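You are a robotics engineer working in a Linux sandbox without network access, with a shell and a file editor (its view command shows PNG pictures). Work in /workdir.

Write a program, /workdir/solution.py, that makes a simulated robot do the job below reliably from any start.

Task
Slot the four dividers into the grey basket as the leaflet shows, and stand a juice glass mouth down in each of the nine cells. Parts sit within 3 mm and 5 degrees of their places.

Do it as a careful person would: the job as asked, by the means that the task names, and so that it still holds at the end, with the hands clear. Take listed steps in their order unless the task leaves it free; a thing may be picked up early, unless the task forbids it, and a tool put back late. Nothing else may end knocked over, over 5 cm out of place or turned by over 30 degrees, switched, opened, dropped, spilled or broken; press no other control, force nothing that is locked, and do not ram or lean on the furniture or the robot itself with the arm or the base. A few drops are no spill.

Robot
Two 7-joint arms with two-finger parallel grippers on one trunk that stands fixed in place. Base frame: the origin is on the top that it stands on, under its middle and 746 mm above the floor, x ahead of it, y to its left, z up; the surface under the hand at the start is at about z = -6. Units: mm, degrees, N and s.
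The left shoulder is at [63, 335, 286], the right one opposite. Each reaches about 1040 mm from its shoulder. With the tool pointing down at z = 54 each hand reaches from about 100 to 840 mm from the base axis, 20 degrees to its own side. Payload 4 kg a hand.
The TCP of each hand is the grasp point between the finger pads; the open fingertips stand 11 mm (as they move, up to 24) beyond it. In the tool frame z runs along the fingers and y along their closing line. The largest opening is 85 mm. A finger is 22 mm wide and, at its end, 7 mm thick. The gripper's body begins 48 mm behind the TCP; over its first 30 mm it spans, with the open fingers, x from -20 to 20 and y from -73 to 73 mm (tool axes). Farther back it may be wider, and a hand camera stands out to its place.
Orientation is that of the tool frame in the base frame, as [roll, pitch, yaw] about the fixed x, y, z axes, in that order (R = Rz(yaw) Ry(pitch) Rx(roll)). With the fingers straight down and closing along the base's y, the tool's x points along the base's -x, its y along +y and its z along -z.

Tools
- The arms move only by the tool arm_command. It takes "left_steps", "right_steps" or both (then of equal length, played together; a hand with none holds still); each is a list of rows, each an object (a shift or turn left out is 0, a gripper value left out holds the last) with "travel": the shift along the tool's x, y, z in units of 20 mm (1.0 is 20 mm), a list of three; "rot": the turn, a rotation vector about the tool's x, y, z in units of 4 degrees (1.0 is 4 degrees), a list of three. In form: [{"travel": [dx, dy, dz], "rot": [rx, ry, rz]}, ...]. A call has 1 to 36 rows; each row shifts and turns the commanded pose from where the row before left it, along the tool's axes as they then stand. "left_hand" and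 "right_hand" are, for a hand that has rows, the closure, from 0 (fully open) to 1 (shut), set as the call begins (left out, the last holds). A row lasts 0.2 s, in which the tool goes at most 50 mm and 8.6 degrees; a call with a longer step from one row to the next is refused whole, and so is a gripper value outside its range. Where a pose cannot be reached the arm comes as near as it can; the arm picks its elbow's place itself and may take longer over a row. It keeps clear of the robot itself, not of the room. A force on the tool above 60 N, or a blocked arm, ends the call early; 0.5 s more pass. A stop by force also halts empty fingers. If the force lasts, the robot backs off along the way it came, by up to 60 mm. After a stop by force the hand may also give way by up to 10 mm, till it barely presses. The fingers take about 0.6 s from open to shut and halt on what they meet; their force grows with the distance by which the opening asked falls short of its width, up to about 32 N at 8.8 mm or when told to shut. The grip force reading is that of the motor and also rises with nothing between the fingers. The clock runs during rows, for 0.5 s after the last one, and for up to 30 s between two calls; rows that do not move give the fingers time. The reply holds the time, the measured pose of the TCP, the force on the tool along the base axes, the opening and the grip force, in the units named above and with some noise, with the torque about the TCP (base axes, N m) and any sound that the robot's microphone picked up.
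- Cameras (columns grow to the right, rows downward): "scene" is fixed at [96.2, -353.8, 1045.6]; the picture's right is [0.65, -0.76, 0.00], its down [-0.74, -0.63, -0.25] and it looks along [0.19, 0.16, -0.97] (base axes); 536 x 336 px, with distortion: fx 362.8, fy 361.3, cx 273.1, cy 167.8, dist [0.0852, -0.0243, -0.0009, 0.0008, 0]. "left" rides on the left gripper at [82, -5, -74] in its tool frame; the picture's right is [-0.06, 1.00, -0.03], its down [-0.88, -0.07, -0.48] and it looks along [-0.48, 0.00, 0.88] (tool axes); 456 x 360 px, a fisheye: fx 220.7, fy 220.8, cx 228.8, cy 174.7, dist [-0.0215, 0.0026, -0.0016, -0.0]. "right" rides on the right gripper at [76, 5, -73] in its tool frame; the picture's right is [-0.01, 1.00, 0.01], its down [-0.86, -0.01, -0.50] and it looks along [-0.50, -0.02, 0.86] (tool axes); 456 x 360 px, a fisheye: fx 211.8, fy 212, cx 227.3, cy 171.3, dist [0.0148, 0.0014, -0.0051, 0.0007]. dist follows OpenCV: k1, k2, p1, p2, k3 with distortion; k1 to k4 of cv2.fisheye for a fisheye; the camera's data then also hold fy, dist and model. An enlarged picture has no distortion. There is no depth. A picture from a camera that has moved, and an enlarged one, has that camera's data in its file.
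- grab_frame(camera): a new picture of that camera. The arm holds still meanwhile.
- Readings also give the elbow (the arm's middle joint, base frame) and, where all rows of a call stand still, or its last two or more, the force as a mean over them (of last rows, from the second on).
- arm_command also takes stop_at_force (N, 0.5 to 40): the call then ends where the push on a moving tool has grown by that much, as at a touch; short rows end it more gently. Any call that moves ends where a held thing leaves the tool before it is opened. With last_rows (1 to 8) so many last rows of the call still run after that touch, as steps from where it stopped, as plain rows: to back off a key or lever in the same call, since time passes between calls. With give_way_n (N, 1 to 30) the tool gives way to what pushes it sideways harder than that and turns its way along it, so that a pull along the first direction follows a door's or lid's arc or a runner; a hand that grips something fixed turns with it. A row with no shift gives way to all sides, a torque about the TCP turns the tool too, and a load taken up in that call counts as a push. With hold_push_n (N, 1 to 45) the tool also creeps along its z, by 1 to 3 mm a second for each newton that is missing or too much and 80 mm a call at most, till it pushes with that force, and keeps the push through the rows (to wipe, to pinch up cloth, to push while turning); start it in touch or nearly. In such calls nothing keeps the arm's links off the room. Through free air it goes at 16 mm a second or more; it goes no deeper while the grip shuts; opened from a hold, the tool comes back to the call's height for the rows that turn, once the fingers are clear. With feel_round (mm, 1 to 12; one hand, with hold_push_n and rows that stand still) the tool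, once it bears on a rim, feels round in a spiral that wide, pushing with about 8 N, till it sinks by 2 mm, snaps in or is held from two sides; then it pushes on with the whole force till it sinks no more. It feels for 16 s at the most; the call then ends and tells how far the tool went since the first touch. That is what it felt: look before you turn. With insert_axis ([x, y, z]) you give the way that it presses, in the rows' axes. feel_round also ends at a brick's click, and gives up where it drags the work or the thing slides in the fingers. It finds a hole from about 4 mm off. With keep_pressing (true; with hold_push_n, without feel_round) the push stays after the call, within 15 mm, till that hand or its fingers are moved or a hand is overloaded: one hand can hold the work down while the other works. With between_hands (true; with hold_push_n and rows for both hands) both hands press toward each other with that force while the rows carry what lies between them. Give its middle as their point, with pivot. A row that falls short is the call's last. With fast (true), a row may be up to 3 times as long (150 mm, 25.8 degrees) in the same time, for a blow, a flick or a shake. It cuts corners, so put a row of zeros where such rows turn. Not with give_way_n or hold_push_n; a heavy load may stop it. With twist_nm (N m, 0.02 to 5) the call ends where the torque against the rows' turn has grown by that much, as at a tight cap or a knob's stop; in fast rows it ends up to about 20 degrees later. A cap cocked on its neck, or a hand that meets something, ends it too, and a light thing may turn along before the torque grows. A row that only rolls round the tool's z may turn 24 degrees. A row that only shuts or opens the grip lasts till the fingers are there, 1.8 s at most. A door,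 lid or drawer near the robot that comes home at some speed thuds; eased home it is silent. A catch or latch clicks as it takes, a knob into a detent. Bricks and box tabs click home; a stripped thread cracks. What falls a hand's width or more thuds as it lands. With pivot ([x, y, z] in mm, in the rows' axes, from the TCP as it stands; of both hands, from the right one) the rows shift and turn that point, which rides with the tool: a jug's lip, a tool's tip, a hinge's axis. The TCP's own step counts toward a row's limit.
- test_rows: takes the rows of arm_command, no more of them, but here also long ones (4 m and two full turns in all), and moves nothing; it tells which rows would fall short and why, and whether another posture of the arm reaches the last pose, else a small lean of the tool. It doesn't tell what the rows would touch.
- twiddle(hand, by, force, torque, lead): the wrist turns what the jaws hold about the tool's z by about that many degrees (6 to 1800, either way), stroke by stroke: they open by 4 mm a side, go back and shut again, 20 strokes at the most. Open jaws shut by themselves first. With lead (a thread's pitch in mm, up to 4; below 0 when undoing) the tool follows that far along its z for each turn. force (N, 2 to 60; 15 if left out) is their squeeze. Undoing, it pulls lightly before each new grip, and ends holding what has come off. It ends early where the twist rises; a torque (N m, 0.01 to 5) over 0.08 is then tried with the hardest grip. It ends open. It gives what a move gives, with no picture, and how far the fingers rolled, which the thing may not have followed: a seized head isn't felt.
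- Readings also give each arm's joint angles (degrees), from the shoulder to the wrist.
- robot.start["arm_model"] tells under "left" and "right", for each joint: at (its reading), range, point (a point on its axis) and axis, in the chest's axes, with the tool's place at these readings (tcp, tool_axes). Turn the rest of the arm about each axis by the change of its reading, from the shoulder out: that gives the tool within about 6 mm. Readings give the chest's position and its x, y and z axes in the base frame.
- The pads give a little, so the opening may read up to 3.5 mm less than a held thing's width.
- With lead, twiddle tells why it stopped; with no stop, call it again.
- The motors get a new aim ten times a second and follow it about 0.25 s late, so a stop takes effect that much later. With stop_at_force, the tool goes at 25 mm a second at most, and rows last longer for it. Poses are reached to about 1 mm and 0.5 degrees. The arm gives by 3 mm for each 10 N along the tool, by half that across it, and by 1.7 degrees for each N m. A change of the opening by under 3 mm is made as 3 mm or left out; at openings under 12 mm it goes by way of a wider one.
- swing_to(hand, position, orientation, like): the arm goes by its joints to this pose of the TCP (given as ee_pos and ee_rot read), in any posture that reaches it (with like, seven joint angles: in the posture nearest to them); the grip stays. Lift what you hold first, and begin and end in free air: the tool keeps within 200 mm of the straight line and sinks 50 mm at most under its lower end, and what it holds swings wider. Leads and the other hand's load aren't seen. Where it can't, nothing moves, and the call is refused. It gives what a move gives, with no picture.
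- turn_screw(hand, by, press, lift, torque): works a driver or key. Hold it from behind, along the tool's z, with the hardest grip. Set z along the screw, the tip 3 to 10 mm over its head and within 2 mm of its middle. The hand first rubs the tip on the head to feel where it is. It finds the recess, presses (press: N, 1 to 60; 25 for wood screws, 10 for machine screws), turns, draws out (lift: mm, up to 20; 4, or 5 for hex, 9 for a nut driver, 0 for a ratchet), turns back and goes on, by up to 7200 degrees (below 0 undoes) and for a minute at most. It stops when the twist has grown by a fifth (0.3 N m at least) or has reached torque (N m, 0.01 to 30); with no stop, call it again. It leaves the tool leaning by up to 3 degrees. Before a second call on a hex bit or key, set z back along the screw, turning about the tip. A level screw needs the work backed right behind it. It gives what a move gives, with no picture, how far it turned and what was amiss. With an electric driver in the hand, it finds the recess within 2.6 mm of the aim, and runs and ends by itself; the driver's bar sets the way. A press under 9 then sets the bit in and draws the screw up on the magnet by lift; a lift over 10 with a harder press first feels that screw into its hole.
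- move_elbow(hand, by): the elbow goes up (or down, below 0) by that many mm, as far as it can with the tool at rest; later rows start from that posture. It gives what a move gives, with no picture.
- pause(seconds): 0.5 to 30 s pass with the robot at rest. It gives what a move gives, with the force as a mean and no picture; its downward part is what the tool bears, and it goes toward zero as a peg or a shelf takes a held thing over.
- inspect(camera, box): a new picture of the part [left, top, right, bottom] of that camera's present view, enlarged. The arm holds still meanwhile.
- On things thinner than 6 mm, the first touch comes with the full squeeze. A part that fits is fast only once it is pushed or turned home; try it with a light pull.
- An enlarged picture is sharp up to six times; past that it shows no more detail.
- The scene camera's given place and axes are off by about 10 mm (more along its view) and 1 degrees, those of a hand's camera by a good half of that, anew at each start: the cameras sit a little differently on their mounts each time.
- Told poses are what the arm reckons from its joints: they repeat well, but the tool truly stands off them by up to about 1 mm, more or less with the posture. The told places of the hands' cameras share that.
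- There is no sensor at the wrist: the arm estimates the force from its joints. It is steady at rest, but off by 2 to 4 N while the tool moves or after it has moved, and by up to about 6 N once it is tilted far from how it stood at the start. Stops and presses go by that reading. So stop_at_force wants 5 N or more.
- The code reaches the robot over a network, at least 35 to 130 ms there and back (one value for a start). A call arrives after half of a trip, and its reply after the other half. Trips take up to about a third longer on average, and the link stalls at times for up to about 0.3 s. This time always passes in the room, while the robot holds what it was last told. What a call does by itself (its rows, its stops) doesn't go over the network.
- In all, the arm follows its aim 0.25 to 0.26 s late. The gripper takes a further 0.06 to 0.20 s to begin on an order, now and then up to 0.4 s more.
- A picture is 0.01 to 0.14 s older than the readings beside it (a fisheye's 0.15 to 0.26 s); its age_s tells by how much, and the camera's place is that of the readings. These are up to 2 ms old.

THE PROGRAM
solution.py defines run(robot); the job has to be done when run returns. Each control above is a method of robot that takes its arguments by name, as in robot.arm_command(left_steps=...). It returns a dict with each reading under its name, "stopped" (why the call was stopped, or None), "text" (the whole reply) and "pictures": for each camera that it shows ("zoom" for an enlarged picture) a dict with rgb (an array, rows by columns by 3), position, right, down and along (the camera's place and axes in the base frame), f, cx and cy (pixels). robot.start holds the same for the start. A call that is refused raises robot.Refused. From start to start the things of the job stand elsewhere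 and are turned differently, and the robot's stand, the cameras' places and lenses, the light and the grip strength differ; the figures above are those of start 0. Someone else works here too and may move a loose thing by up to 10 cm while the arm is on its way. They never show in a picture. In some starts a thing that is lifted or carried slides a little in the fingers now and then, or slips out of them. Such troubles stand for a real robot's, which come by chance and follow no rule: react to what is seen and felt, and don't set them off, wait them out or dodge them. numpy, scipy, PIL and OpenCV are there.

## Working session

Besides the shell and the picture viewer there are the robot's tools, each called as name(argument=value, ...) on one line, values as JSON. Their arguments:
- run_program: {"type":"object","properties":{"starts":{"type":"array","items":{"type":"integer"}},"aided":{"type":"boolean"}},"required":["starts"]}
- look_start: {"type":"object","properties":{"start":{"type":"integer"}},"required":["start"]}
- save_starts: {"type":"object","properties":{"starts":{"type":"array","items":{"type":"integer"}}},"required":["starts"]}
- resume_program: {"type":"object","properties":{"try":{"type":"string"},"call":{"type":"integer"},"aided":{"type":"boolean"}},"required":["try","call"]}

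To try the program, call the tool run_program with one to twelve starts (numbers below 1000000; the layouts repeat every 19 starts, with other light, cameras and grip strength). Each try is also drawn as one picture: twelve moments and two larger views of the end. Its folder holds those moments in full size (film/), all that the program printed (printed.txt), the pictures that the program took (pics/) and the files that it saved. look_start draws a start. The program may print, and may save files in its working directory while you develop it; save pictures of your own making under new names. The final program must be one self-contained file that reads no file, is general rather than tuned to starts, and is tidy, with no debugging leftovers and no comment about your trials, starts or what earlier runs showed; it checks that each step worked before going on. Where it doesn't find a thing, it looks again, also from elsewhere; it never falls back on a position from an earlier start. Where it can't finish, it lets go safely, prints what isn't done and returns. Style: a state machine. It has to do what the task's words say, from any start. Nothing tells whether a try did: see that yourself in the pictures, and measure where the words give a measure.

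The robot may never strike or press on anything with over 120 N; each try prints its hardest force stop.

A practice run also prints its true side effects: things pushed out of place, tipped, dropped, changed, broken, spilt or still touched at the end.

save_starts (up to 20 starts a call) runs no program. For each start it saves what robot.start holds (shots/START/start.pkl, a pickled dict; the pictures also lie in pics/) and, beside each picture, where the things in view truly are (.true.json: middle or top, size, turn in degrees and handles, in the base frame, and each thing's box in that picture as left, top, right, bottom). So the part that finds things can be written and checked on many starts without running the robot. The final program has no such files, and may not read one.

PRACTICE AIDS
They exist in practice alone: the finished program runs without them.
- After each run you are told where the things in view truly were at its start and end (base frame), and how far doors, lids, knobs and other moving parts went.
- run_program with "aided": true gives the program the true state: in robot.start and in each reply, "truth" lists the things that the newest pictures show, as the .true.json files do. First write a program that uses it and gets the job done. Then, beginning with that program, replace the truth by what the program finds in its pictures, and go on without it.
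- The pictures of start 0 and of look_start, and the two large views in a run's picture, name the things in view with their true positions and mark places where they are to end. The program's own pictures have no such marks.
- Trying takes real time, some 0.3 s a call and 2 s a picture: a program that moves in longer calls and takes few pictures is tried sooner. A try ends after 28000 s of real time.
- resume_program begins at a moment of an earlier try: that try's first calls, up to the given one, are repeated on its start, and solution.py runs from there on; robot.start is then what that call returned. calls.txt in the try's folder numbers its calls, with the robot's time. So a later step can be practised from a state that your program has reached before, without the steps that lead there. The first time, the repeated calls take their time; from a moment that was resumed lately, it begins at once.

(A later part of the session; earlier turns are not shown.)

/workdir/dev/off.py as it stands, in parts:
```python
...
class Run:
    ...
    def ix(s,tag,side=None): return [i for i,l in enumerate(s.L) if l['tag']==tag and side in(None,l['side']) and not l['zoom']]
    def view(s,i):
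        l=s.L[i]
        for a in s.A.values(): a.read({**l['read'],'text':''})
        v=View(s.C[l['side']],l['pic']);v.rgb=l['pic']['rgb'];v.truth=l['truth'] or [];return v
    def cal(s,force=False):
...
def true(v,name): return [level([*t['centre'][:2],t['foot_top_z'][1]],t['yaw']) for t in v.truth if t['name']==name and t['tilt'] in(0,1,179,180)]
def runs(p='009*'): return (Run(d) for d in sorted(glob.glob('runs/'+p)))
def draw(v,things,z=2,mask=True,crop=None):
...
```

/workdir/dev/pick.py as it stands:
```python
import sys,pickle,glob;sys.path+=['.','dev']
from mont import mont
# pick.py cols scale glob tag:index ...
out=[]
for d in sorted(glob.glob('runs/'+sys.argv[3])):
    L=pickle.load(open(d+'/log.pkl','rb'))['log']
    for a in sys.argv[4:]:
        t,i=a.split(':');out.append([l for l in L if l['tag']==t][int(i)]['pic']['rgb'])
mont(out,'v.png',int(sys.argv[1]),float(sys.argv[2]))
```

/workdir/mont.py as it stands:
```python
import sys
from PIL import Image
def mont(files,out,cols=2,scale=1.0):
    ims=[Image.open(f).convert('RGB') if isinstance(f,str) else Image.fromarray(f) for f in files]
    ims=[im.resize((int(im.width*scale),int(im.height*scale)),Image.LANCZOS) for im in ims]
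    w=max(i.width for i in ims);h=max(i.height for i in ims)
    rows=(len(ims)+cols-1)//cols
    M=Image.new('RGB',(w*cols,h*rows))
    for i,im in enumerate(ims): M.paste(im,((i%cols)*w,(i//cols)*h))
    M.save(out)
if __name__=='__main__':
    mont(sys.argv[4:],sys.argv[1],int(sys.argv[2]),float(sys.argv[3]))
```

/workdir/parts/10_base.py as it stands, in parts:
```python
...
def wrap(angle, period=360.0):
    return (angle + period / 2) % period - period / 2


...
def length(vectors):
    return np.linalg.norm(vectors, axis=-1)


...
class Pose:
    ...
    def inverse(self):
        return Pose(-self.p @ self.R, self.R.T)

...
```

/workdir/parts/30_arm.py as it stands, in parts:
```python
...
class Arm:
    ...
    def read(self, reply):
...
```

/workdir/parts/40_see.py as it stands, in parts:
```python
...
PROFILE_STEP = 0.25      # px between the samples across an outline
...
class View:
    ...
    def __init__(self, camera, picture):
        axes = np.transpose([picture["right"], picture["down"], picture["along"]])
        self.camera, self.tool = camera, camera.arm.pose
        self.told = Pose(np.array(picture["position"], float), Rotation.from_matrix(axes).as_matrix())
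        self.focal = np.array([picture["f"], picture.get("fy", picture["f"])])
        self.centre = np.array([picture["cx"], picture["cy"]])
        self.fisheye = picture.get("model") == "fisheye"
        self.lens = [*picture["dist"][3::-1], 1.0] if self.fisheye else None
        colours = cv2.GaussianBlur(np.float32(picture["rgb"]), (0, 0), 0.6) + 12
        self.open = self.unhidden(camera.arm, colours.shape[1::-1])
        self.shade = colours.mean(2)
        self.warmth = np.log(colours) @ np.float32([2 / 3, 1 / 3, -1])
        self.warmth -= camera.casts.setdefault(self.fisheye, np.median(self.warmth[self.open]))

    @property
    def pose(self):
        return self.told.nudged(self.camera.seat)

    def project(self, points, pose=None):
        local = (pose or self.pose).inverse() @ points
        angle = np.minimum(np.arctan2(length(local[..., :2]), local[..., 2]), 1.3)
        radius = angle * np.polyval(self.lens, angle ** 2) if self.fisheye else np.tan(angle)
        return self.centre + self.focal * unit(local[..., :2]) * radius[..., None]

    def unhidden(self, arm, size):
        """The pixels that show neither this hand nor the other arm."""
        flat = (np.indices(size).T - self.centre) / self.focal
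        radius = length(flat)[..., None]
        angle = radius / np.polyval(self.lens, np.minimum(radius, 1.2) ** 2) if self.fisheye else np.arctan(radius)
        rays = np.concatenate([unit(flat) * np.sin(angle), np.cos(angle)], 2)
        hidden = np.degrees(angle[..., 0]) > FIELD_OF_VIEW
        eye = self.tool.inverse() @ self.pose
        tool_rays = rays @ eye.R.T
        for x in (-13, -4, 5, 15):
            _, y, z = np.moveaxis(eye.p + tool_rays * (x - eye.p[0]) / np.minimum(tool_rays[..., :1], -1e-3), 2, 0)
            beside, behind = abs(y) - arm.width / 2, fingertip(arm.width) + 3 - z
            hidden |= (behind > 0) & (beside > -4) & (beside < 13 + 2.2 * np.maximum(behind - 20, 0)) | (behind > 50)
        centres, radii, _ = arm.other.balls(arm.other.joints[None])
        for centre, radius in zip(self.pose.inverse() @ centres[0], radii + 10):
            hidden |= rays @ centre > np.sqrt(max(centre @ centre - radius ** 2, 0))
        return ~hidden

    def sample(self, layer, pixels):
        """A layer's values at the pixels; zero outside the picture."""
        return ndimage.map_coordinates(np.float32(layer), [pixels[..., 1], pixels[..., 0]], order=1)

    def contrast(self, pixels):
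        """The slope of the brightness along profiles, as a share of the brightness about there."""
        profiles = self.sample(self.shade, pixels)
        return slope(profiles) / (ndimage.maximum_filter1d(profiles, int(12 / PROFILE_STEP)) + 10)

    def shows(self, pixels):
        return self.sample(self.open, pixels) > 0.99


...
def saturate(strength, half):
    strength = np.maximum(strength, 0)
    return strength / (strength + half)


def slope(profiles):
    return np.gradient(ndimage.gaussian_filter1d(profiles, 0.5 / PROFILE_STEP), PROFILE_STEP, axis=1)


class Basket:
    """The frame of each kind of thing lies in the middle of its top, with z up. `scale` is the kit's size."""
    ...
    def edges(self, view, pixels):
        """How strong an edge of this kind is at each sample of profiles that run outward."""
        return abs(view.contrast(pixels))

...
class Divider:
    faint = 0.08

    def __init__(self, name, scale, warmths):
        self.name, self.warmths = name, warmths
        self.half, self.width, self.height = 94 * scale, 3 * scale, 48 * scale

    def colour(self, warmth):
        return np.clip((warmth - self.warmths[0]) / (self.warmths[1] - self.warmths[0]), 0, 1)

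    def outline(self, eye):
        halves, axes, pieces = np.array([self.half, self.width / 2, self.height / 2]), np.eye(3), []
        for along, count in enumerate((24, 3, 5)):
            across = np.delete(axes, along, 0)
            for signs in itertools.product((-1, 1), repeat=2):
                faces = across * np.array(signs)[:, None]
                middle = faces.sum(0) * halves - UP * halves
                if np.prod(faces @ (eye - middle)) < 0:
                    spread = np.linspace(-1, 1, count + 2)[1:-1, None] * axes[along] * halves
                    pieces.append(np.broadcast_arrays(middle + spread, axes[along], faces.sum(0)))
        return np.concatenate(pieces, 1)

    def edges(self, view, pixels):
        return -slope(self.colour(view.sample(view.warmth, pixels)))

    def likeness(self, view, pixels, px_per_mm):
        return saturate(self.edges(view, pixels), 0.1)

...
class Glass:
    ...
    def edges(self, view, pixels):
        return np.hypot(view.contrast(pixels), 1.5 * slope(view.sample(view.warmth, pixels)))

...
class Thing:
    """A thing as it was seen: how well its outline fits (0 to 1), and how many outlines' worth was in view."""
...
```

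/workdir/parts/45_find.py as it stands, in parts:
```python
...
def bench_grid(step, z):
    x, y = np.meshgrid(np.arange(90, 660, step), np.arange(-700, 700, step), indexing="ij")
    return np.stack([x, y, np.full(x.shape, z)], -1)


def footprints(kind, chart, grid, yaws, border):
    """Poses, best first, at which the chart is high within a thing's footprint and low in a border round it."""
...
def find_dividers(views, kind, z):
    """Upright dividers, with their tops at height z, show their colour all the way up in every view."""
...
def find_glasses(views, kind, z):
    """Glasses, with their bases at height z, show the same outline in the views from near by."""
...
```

View /workdir/v.png

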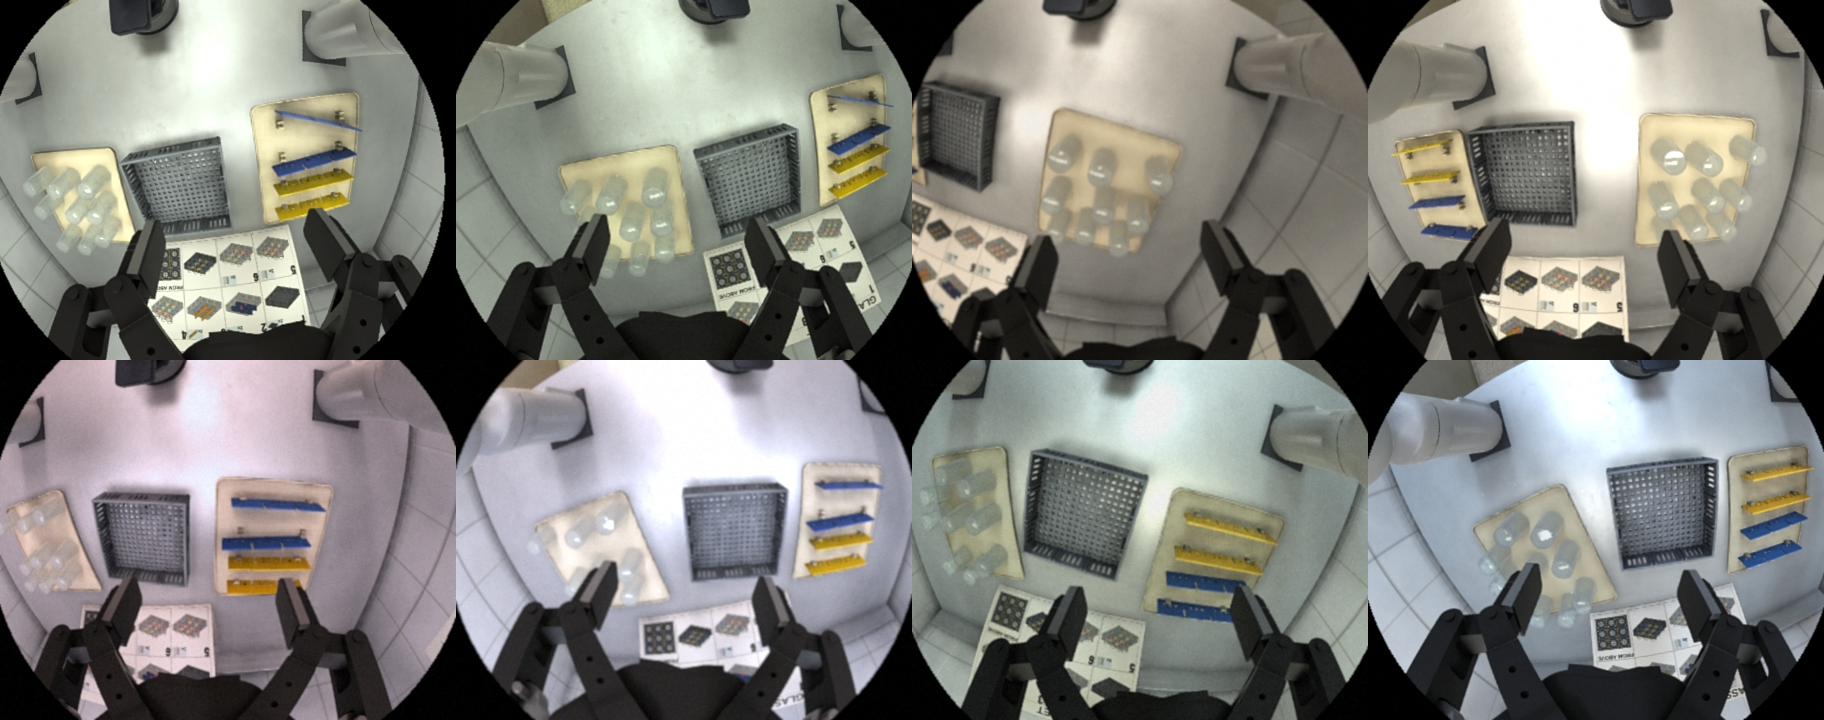

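```bash
cd /workdir && cat > dev/t5.py <<'E'
from off import *
out=[]
for r in runs('009*2[0-3]'):
    for i in r.ix('survey'):
        v=r.view(i);b=true(v,'glass basket')[0];kind=Basket(1.)
        grid = bench_grid(5, 48)
        pixels = v.project(grid)
        darkness = -np.log(v.sample(v.shade, pixels) / np.median(v.shade[v.open]) + 0.3)
        ch=np.where(v.shows(pixels), darkness, -0.1)
        F=footprints(kind, ch, grid, range(-45, 45, 3), (8, 30))
        print(r.name,b.p,wrap(b.yaw,90),[(f.p,round(f.yaw)) for f in F[:3]])
        out+=[draw(v,[Thing(kind,f) for f in F[:1]]+[Thing(kind,b)],1)]
mont(out,'v.png',4,1)
E
python3 dev/t5.py
```

```text
009_start20 [374.  24.  51.] 6.0 [(array([360.,  20.,  48.]), 6), (array([400.,  20.,  48.]), 3), (array([655., -20.,  48.]), 0)]
009_start20 [374.  24.  51.] 6.0 [(array([360.,  15.,  48.]), 6), (array([375., 300.,  48.]), 9), (array([265., 285.,  48.]), 9)]
009_start21 [ 282. -260.   44.] -11.0 [(array([ 275., -230.,   48.]), -12), (array([ 655., -150.,   48.]), -45), (array([ 355., -305.,   48.]), -9)]
009_start21 [ 282. -260.   44.] -11.0 [(array([ 260., -255.,   48.]), -9), (array([ 180., -245.,   48.]), -6), (array([ 245., -305.,   48.]), -15)]
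009_start22 [354. -45.  44.] -4.0 [(array([340., -35.,  48.]), 0), (array([420., 195.,  48.]), -3), (array([415., 225.,  48.]), 6)]
009_start22 [354. -45.  44.] -4.0 [(array([335., -40.,  48.]), 3), (array([ 655., -225.,   48.]), 0)]
009_start23 [315. -12.  48.] -3.0 [(array([310., -15.,  48.]), -3), (array([395., 235.,  48.]), 3), (array([305., 235.,  48.]), 0)]
009_start23 [315. -12.  48.] -3.0 [(array([300., -15.,  48.]), 0), (array([ 650., -125.,   48.]), 18), (array([ 655., -115.,   48.]), -9)]
```

View /workdir/v.png

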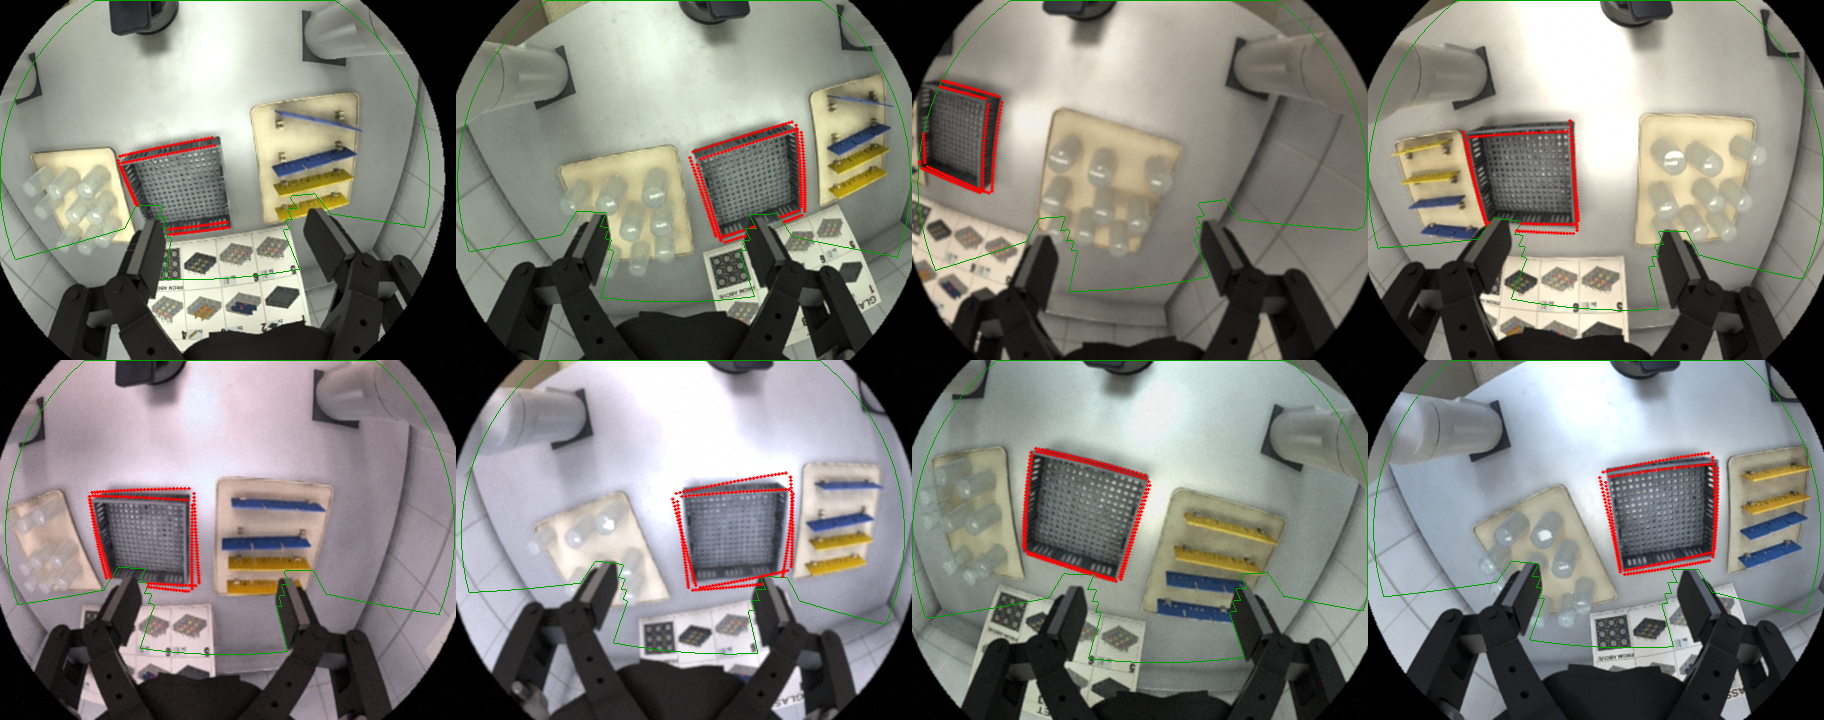

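```bash
cd /workdir && python3 dev/pick.py 4 1 '009_start2[02]' cal:0 cal:1 cal:2 cal:3 'hover divider:0' 'gripped divider:0' 'held divider:0' 'held divider:2'
```

```text
(no output)
```

View /workdir/v.png

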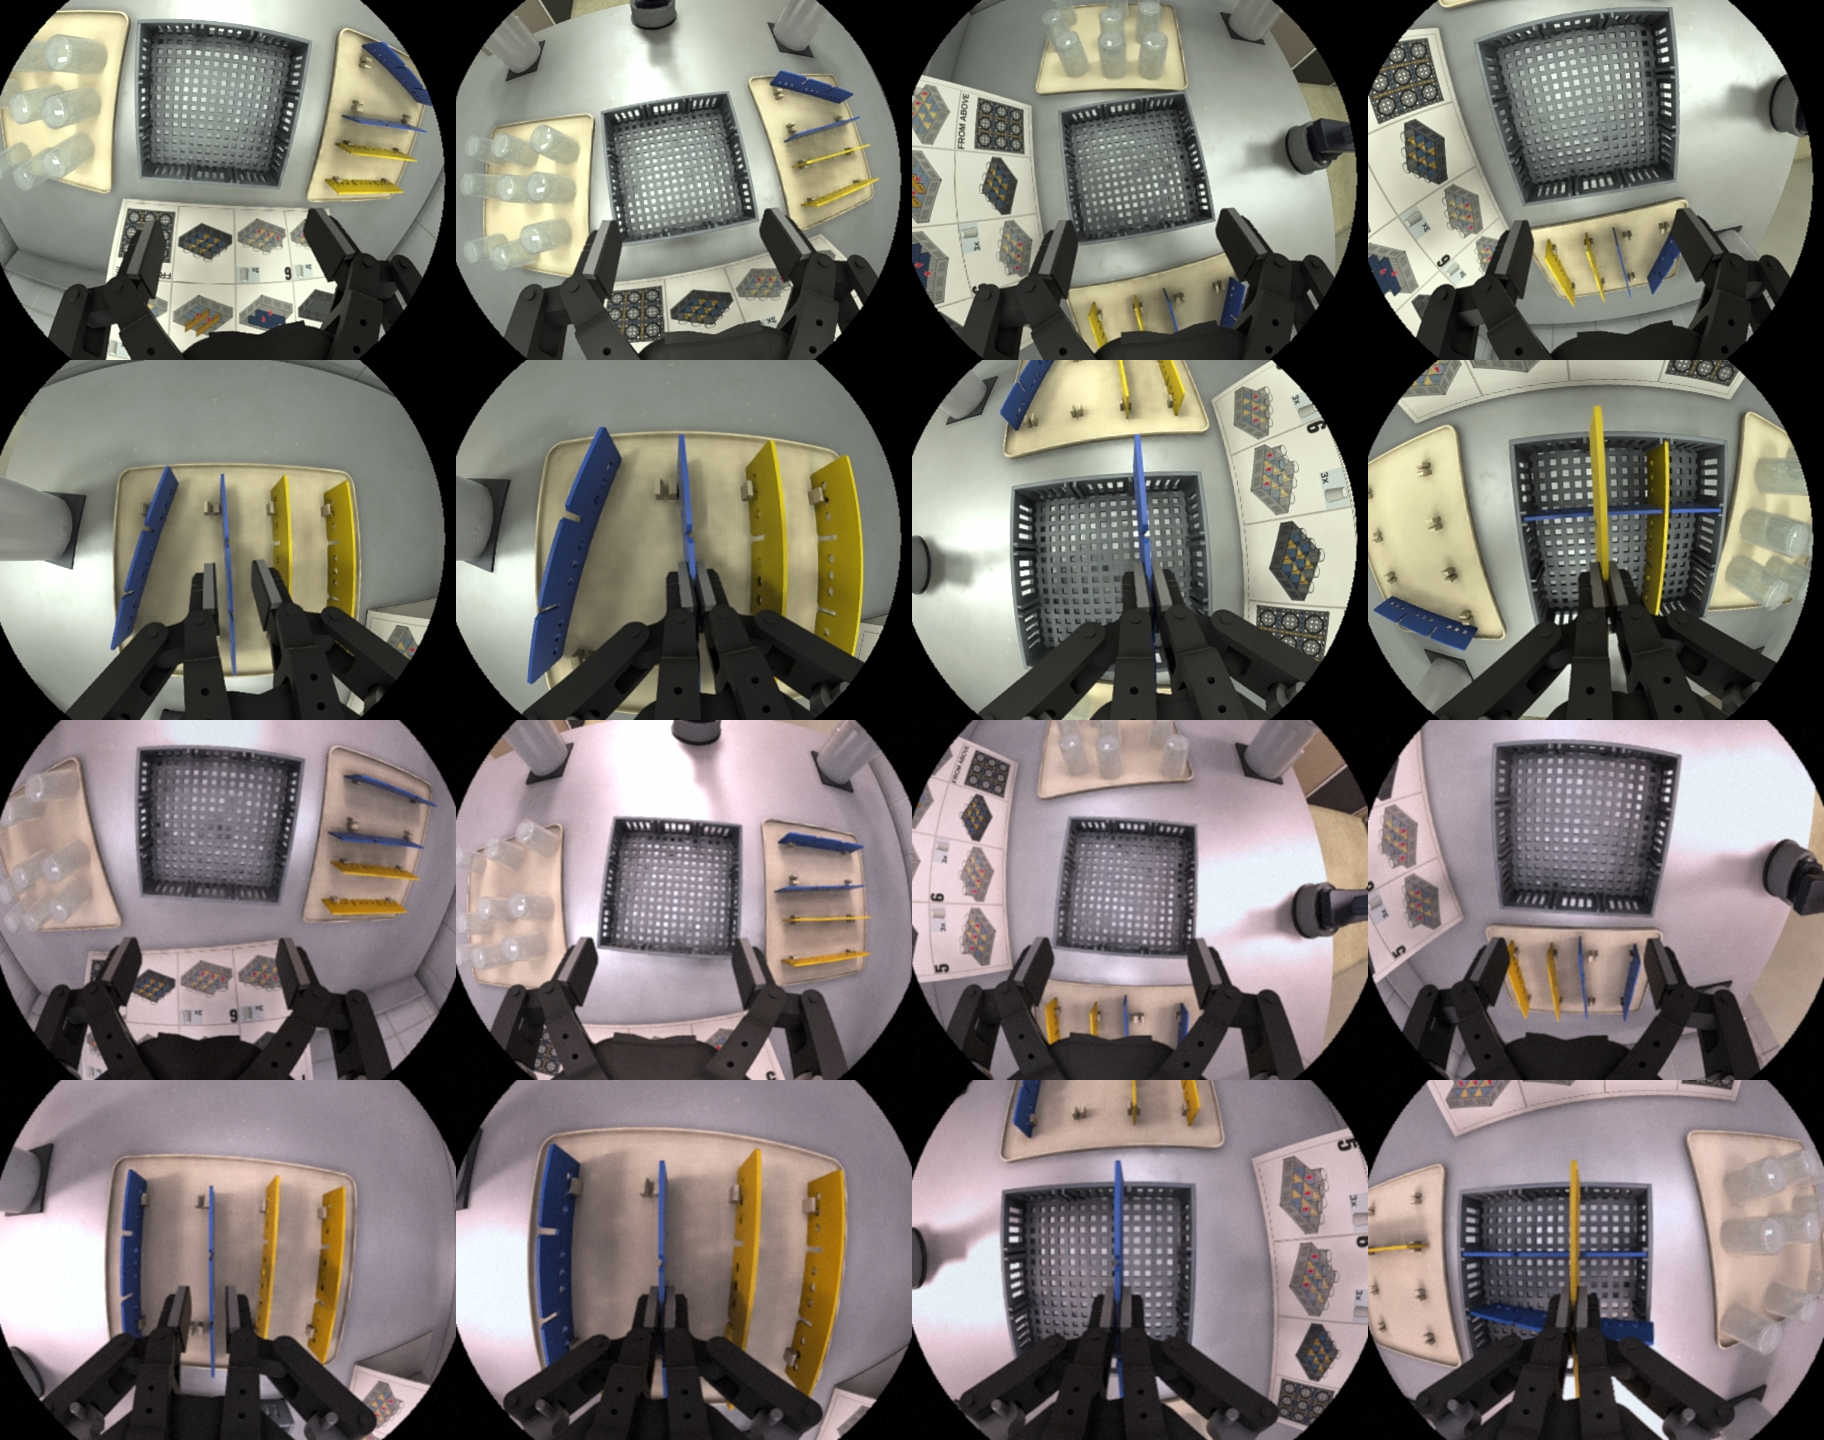

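```bash
cd /workdir && cat > dev/t6.py <<'E'
from off import *
out=[]
for r in runs('009*2[0247]'):
    r.cal();s=r.scale
    for i in [r.ix('over divider')[0],r.ix('hover divider')[0]]:
        v=r.view(i)
        T=[Thing(Divider(n,s,0),p) for n in ('long divider','cross divider') for p in true(v,n)]
        w=v.warmth
        im=np.uint8(np.clip(np.dstack([w/1.6,w/1.6,-w/.8]),0,1)*255)
        out+=[draw(v,[],1),im]
mont(out,'v.png',4,1)
E
python3 dev/t6.py
```

```text
(no output)
```

View /workdir/v.png

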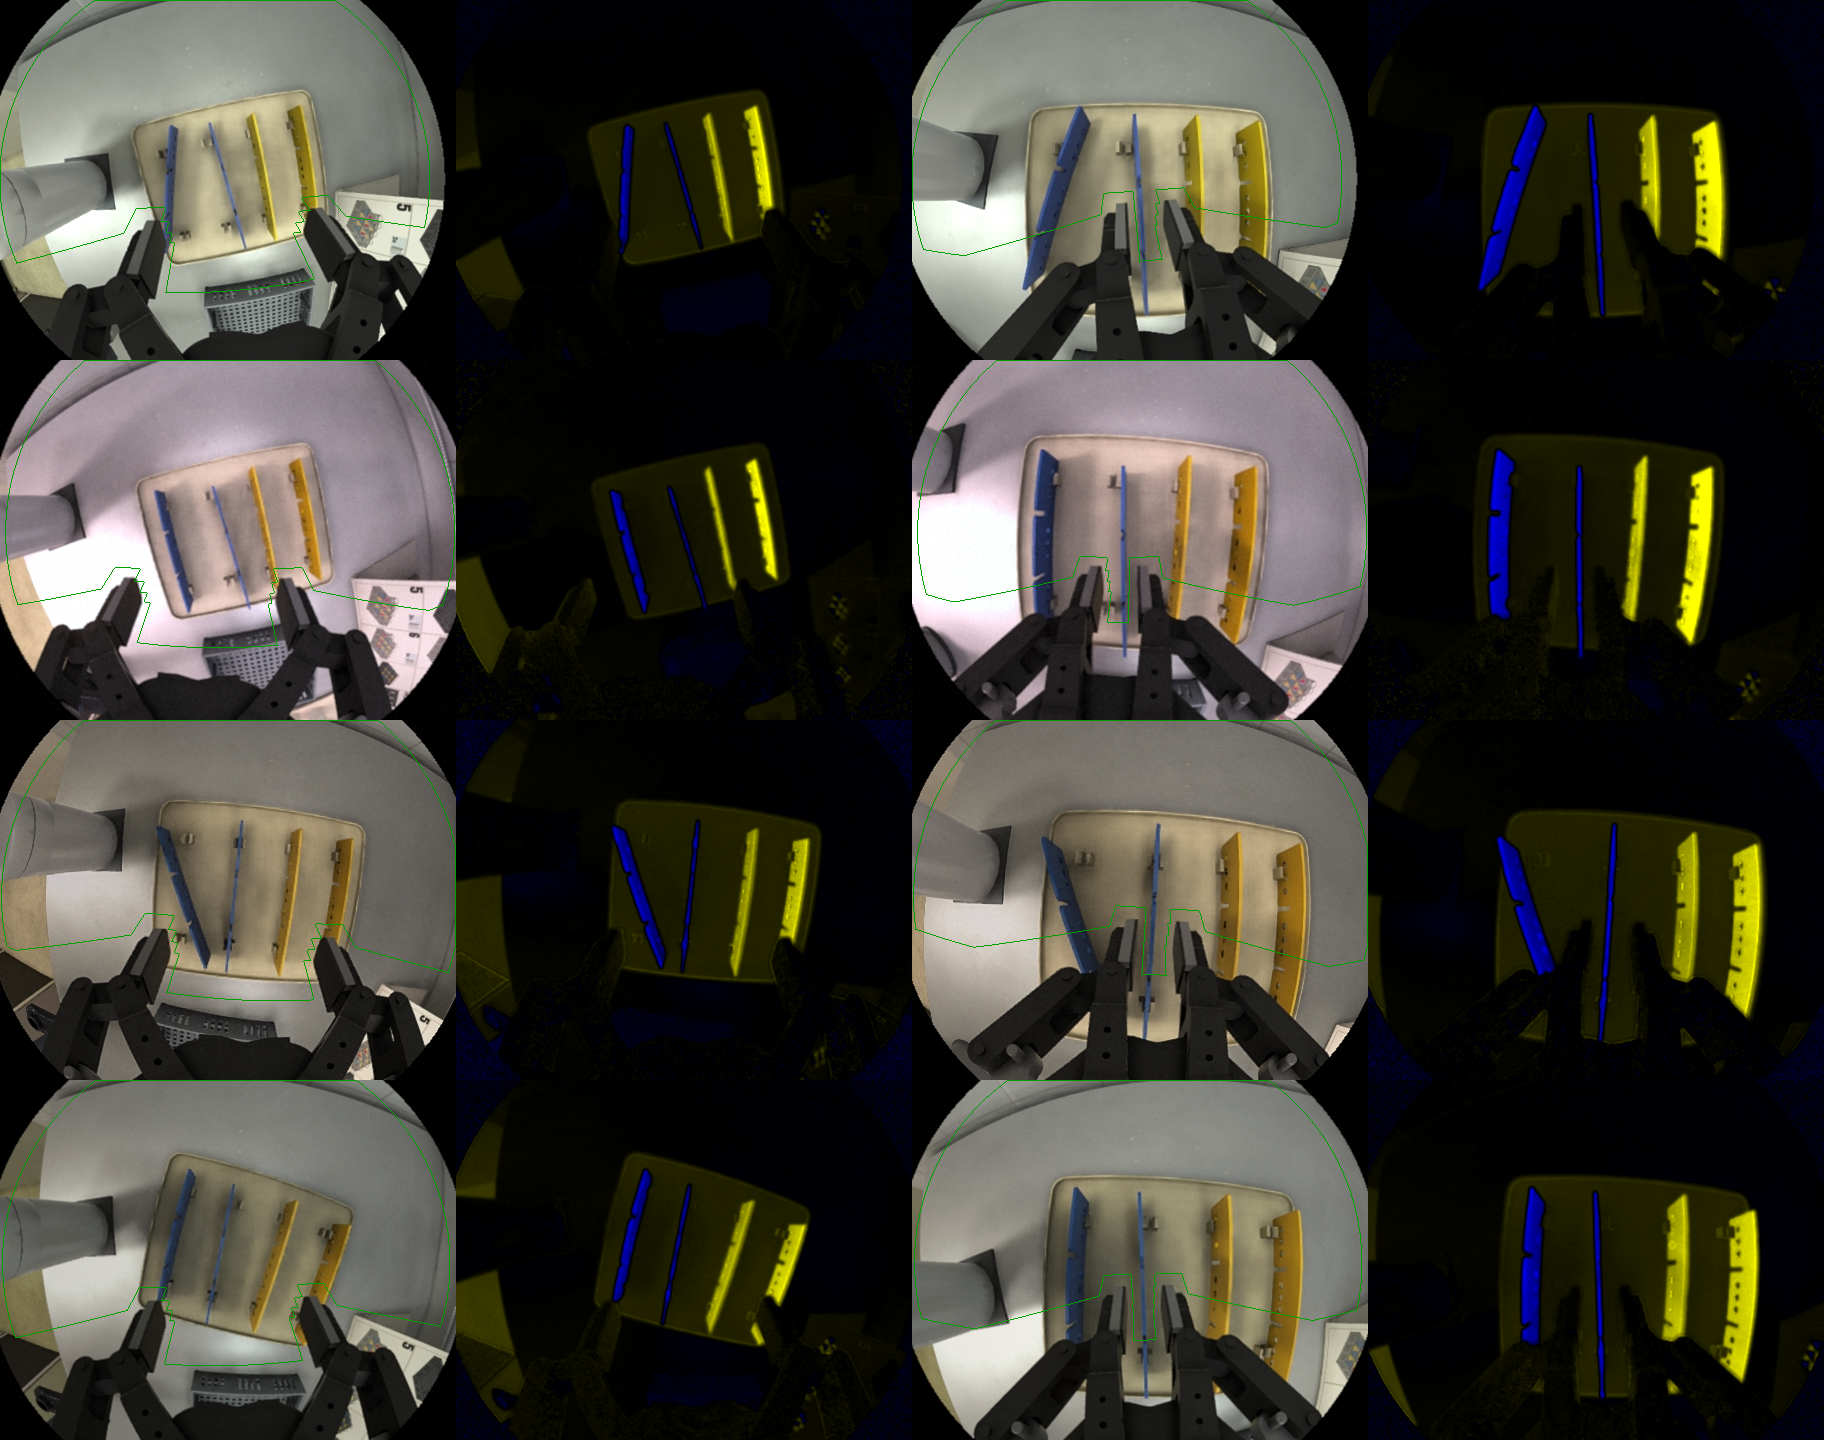

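```bash
cd /workdir && python3 - <<'E'
import re
s=open('parts/40_see.py').read()
s=s.replace('''        self.warmth = np.log(colours) @ np.float32([2 / 3, 1 / 3, -1])
        self.warmth -= camera.casts.setdefault(self.fisheye, np.median(self.warmth[self.open]))
''','''        warm, cold = colours @ np.float32([2 / 3, 1 / 3, 0]), colours[..., 2]
        cold = cold * camera.casts.setdefault(self.fisheye, np.median((warm / cold)[self.open]))
        self.warmth, self.tint = np.log(warm / cold), warm - cold
''')
s=s.replace('''    def contrast(self, pixels):
        """The slope of the brightness along profiles, as a share of the brightness about there."""
        profiles = self.sample(self.shade, pixels)
        return slope(profiles) / (ndimage.maximum_filter1d(profiles, int(12 / PROFILE_STEP)) + 10)
''','''    def contrast(self, layer, pixels):
        """The slope of a layer along profiles, as a share of the brightness about there."""
        brightness = ndimage.maximum_filter1d(self.sample(self.shade, pixels), int(12 / PROFILE_STEP))
        return slope(self.sample(layer, pixels)) / (brightness + 10)
''')
s=s.replace('view.contrast(pixels','view.contrast(view.shade, pixels')
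s=s.replace('''        return -slope(self.colour(view.sample(view.warmth, pixels)))
''','''        coloured = ndimage.maximum_filter1d(self.colour(view.sample(view.warmth, pixels)), int(3 / PROFILE_STEP))
        return -np.sign(self.warmths[1]) * view.contrast(view.tint, pixels) * coloured
''').replace("faint = 0.08","faint = 0.025").replace("saturate(self.edges(view, pixels), 0.1)","saturate(self.edges(view, pixels), 0.06)")
s=s.replace('''            hidden |= (behind > 0) & (beside > -4) & (beside < 13 + 2.2 * np.maximum(behind - 20, 0)) | (behind > 50)
''','''            inner, outer = -2.5 - arm.width / 85 * np.maximum(behind - 45, 0), 12 + 2.5 * np.maximum(behind - 26, 0)
            hidden |= (behind > 0) & (beside > inner) & (beside < outer) | (z < -45)
''')
s=s.replace("1.5 * slope(view.sample(view.warmth, pixels))","1.5 * view.contrast(view.tint, pixels)")
open('parts/40_see.py','w').write(s)
E
cat > dev/t4.py <<'E'
from off import *
out=[]
for r in runs('00[89]*'):
    r.cal();V=[r.view(i) for i in r.ix('over divider')];k=V[0].camera.arm.side;s=r.scale;z=r.B[k].p[2]-54*s+4+48*s;A=[]
    for n,w in (('long divider',(-.1,-.4)),('cross divider',(.45,.8))):
        t=time.time();F=find_dividers(V,Divider(n,s,w),z);T=true(V[0],n);o=[];A+=F
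        for f in F:
            b=min(T,key=lambda b:length(b.p-f.pose.p));o+=['%s %.1f f%.2f s%.1f'%(b.inverse()@f.pose.p,wrap(f.pose.yaw-b.yaw,180),f.fit,f.shown)]
        print(r.name,n[0],*o,'%.1fs'%(time.time()-t))
    if r.name[-2:] in('20','22'): out+=[draw(v,A) for v in V]
mont(out,'v.png',2,1)
E
python3 dev/t4.py
```

```text
008_start0 l [ 0.6  0.6 -3.7] 0.3 f0.96 s1.7 [ 1.1 -0.3 -0.5] 0.1 f0.77 s1.9 2.7s
008_start0 c [ 0.6 -0.8 -1.3] -0.4 f0.88 s2.0 [-0.  -1.1 -2.9] 0.5 f0.77 s2.0 2.3s
008_start17 l [ 1.2 -0.8  0.3] 0.8 f0.92 s1.8 [-0.2 -0.6  2.6] 0.8 f0.90 s2.0 1.8s
008_start17 c [2.  1.8 2.5] 0.7 f0.91 s1.8 [-1.5 -0.3  8.7] 1.0 f0.93 s1.7 1.9s
009_start20 l [-1.9  1.1 -2.4] 0.1 f0.95 s1.5 [-4.4  0.1 -0. ] -0.1 f0.61 s2.0 2.6s
009_start20 c [-1.3 -2.  -1.5] 0.4 f0.79 s1.7 [-1.6 -0.8 -0.8] 0.4 f0.85 s2.0 2.4s
009_start21 l [ 0.5  1.5 -2.8] -0.4 f0.80 s2.0 [ 2.6 -0.2  1.9] -0.4 f0.80 s2.0 2.3s
009_start21 c [-2.  -1.6 -3.2] -0.8 f0.93 s1.7 [-2.1 -0.9 -3.1] -0.5 f0.78 s2.0 2.4s
009_start22 l [ 1.6  1.4 -4.5] 0.1 f0.82 s1.9 [ 1.4  0.8 -4.4] -0.3 f0.72 s2.0 2.2s
009_start22 c [ 0.5 -0.8 -5.4] 0.0 f0.88 s2.0 [ 1.   0.4 -2.2] 0.2 f0.94 s1.9 2.3s
009_start23 l [-0.1  2.7 -4.6] 0.6 f0.85 s2.0 [-6.5  0.8  0.7] -0.1 f0.81 s1.9 2.5s
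009_start23 c [-0.7 -0.2 -4.3] 0.6 f0.84 s1.9 [-0.9  0.1 -1.9] 0.6 f0.71 s2.0 2.6s
009_start24 l [-1.  -3.  -4.1] 0.5 f0.88 s2.0 [19.4  1.4  2.1] 0.1 f0.64 s2.0 1.9s
009_start24 c [ 0.2  0.4 -1.1] 0.1 f0.83 s1.6 [-0.8  0.4 -1.8] 0.2 f0.93 s2.0 1.8s
009_start27 l [-1.9  1.2 -1. ] -0.0 f0.83 s1.8 [-5.5  0.   2. ] 0.5 f0.76 s2.0 2.1s
009_start27 c [-0.6 -0.7  0.5] 0.5 f0.83 s1.6 [-2.1  0.1  2.4] 0.1 f0.84 s2.0 2.0s
009_start28 l [ 0.4  1.7 -4.2] 0.3 f0.88 s1.8 [-1.9  0.6 -1.3] 0.2 f0.74 s2.0 2.5s
009_start28 c [ 0.8 -1.4 -2.6] 0.0 f0.86 s1.7 [-1.2 -0.1 -1.6] 0.3 f0.78 s2.0 2.6s
009_start36 l [ 2.1 -2.4 -1.1] -0.3 f0.75 s1.6 [ 4.9 -0.5  2. ] -0.0 f0.67 s2.0 1.8s
009_start36 c [-0.6 -1.4 -1. ] 0.2 f0.90 s1.7 [ 1.   1.6 -4.4] 0.2 f0.92 s2.0 1.7s
```

```bash
cd /workdir && sed -i 's/enumerate((24, 3, 5))/enumerate((24, 8, 6))/; s/spread = np.linspace(-1, 1, count + 2)\[1:-1, None\] \* axes\[along\] \* halves/spread = np.linspace(-1, 1, count + 2)[1:-1, None] * axes[along] * (halves - 1)/' parts/40_see.py && cat > dev/t7.py <<'E'
from off import *
out=[]
for r in runs('00[89]*'):
    r.cal();I=r.ix('over glass');V=[r.view(i+int(sys.argv[1])) for i in I];k=V[0].camera.arm.side;s=r.scale;z=r.B[k].p[2]-54*s+4+80*s;A=[]
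    t=time.time();F=find_glasses(V,Glass(s),z);T=true(r.view(I[0]),'juice glass');T+=[b for b in true(r.view(I[1]),'juice glass') if all(length(b.p-c.p)>5 for c in T)];good=[];bad=[]
    for f in F:
        b=min(T,key=lambda b:length(b.p-f.pose.p));d=f.pose.p-b.p
        (good if length(d[:2])<8 else bad).append([*d,100*f.fit,100*f.shown])
    good=np.array(good);print(r.name,len(T),len(good),'mean',good.mean(0),'std',good.std(0)[:3],'min',good.min(0)[3:],'bad',len(bad),bad and np.max(bad,0)[3:],'%.1fs'%(time.time()-t))
    if r.name[-2:] in('20','22'): out+=[draw(v,F) for v in V]
mont(out,'v.png',2,1)
E
python3 dev/t7.py 0; python3 dev/t7.py 1
```

```text
008_start0 9 8 mean [ 0.1  0.4 -4.2 79.  53. ] std [0.3 0.4 0.5] min [62.1 44.1] bad 8 [36.4 48.7] 3.3s
008_start17 9 9 mean [ 0.5 -0.6 -7.2 70.1 39.5] std [0.5 0.5 1. ] min [50.6 32.9] bad 9 [46.2 69.2] 3.2s
009_start20 9 9 mean [ 0.9 -0.4 -1.6 66.9 49.1] std [0.8 0.8 3.1] min [52.5 36.9] bad 10 [39.4 71.2] 3.4s
009_start21 9 8 mean [ 0.2 -0.5 -2.6 68.3 47.4] std [0.7 0.4 0.8] min [59.3 38.9] bad 5 [41.  59.6] 3.0s
009_start22 9 4 mean [ 0.1  0.8 -5.7 58.9 34.7] std [1.6 0.8 1. ] min [51.4 30.1] bad 7 [52.4 62.6] 3.2s
009_start23 9 9 mean [ 0.3  0.4 -1.5 79.9 52.7] std [0.4 0.7 0.8] min [69.8 44.7] bad 11 [46.2 72.8] 3.4s
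008_start0 9 8 mean [ 0.8  0.3 -4.  85.1 52.6] std [0.4 0.4 0.5] min [79.3 40.7] bad 0 [] 3.5s
008_start17 9 8 mean [ 0.5 -1.1 -7.4 80.6 39. ] std [0.3 0.4 0.6] min [74.2 34.8] bad 4 [42.7 60.5] 3.7s
009_start20 9 9 mean [ 0.3 -0.4 -1.2 69.6 50.9] std [0.9 0.8 2.5] min [60.8 37. ] bad 1 [36.6 44.2] 3.7s
009_start21 9 8 mean [ 0.9 -0.2 -2.7 79.5 48.1] std [0.6 0.3 0.6] min [66.9 37.1] bad 0 [] 3.6s
009_start22 9 6 mean [-1.   0.7 -5.5 63.9 33.6] std [1.2 0.8 1. ] min [60.6 30.3] bad 0 [] 3.9s
009_start23 9 9 mean [-0.5  0.4 -1.7 87.7 49.1] std [0.5 0.4 0.5] min [77.8 41. ] bad 5 [44.9 61.2] 4.5sTraceback (most recent call last):
  File "/workdir/dev/t7.py", line 5, in <module>
    t=time.time();F=find_glasses(V,Glass(s),z);T=true(r.view(I[0]),'juice glass');T+=[b for b in true(r.view(I[1]),'juice glass') if all(length(b.p-c.p)>5 for c in T)];good=[];bad=[]
                                                                                                             ~^^^
IndexError: list index out of range
Traceback (most recent call last):
  File "/workdir/dev/t7.py", line 5, in <module>
    t=time.time();F=find_glasses(V,Glass(s),z);T=true(r.view(I[0]),'juice glass');T+=[b for b in true(r.view(I[1]),'juice glass') if all(length(b.p-c.p)>5 for c in T)];good=[];bad=[]
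                                                                                                             ~^^^
IndexError: list index out of range
```

View /workdir/v.png

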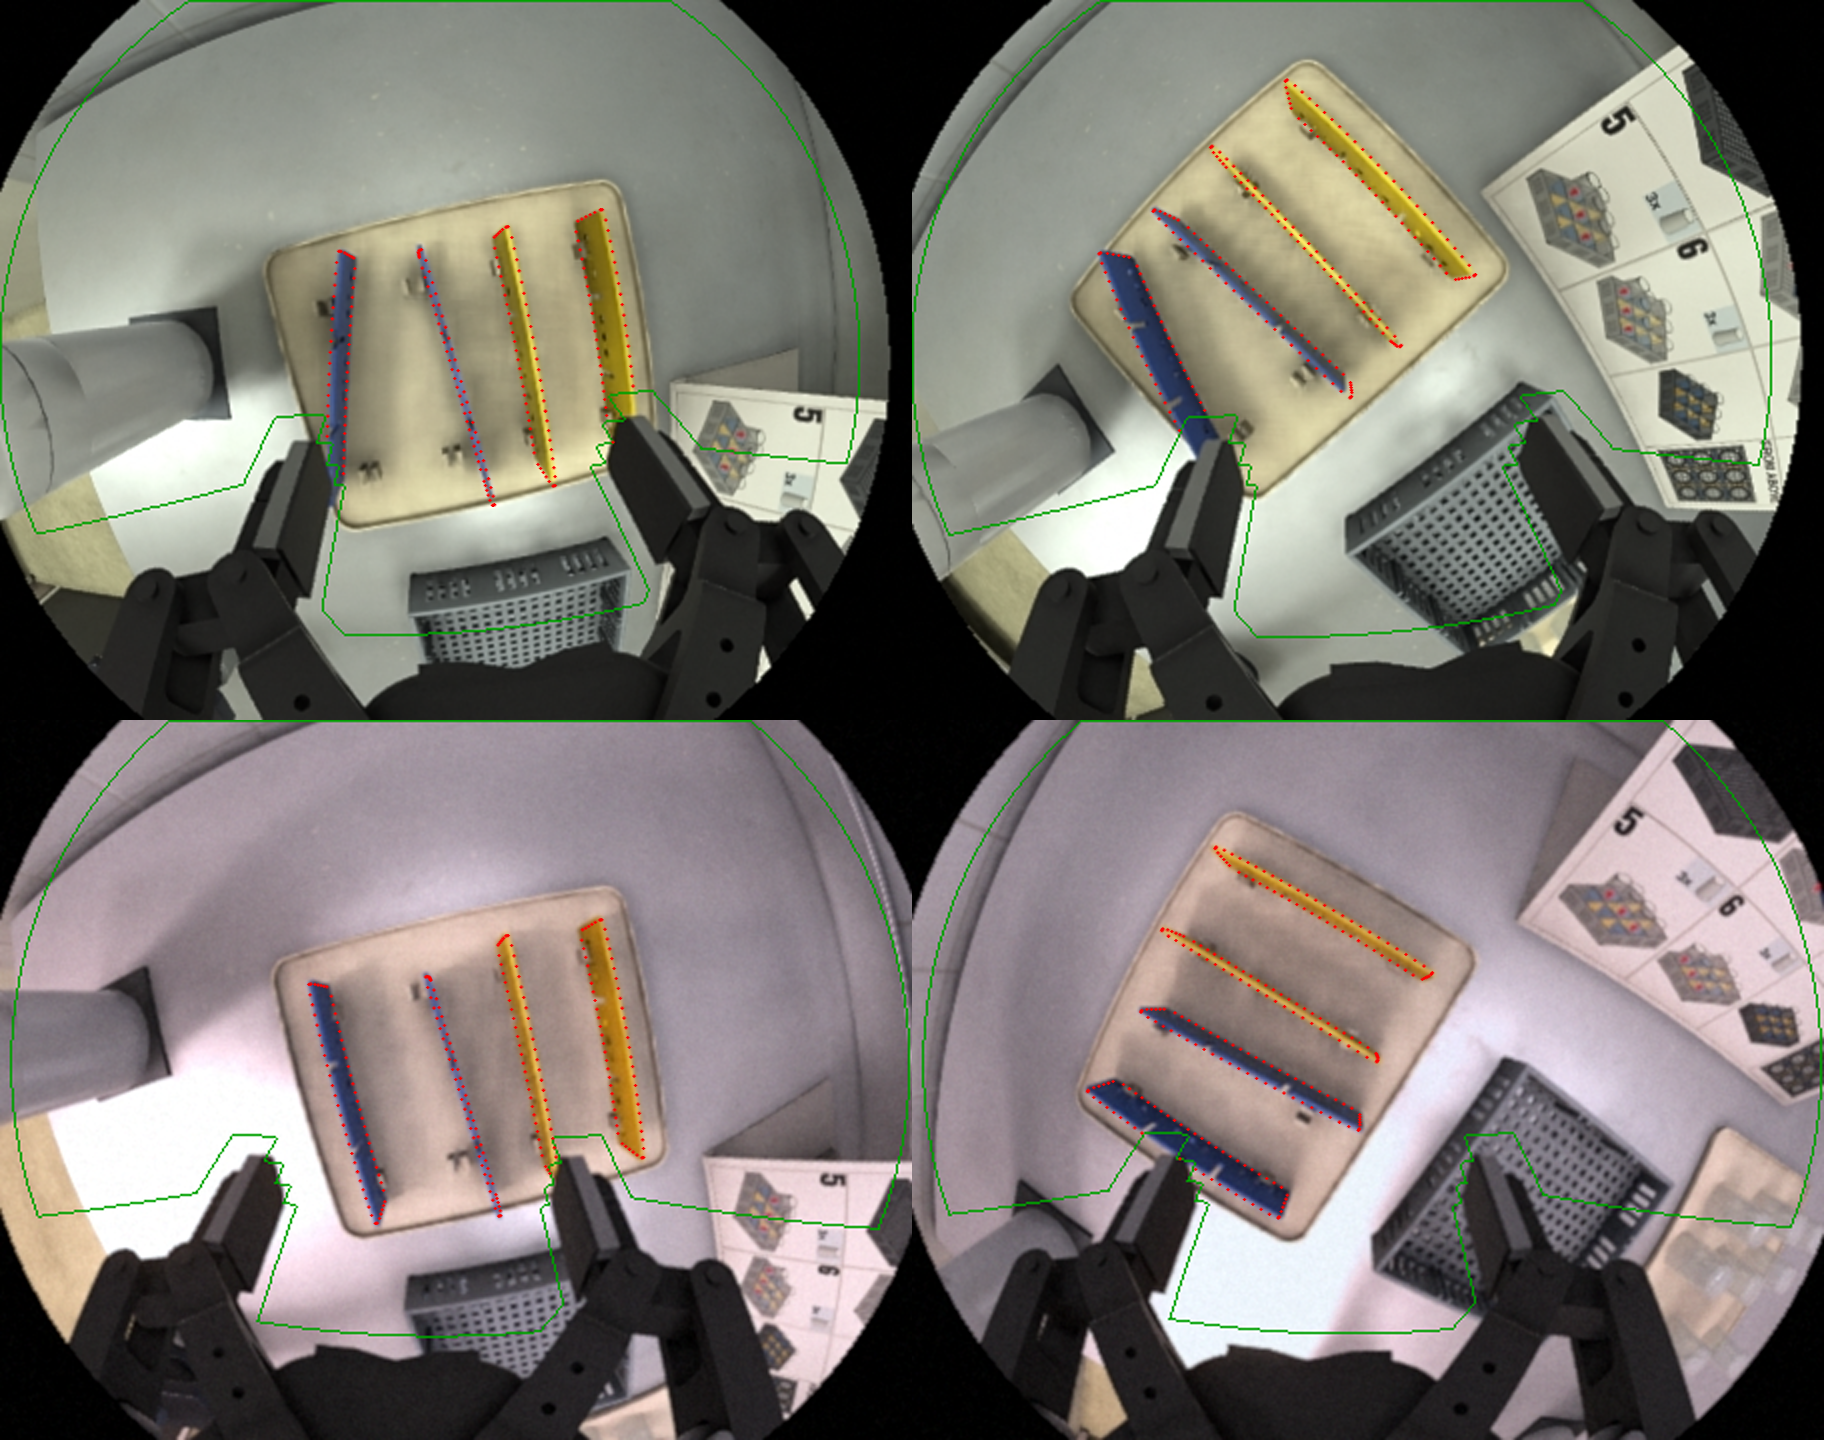

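```bash
cd /workdir && python3 dev/pick.py 4 1 '009_start2[0247]' 'overzoom glass:0' 'hover glass:3'
```

```text
(no output)
```

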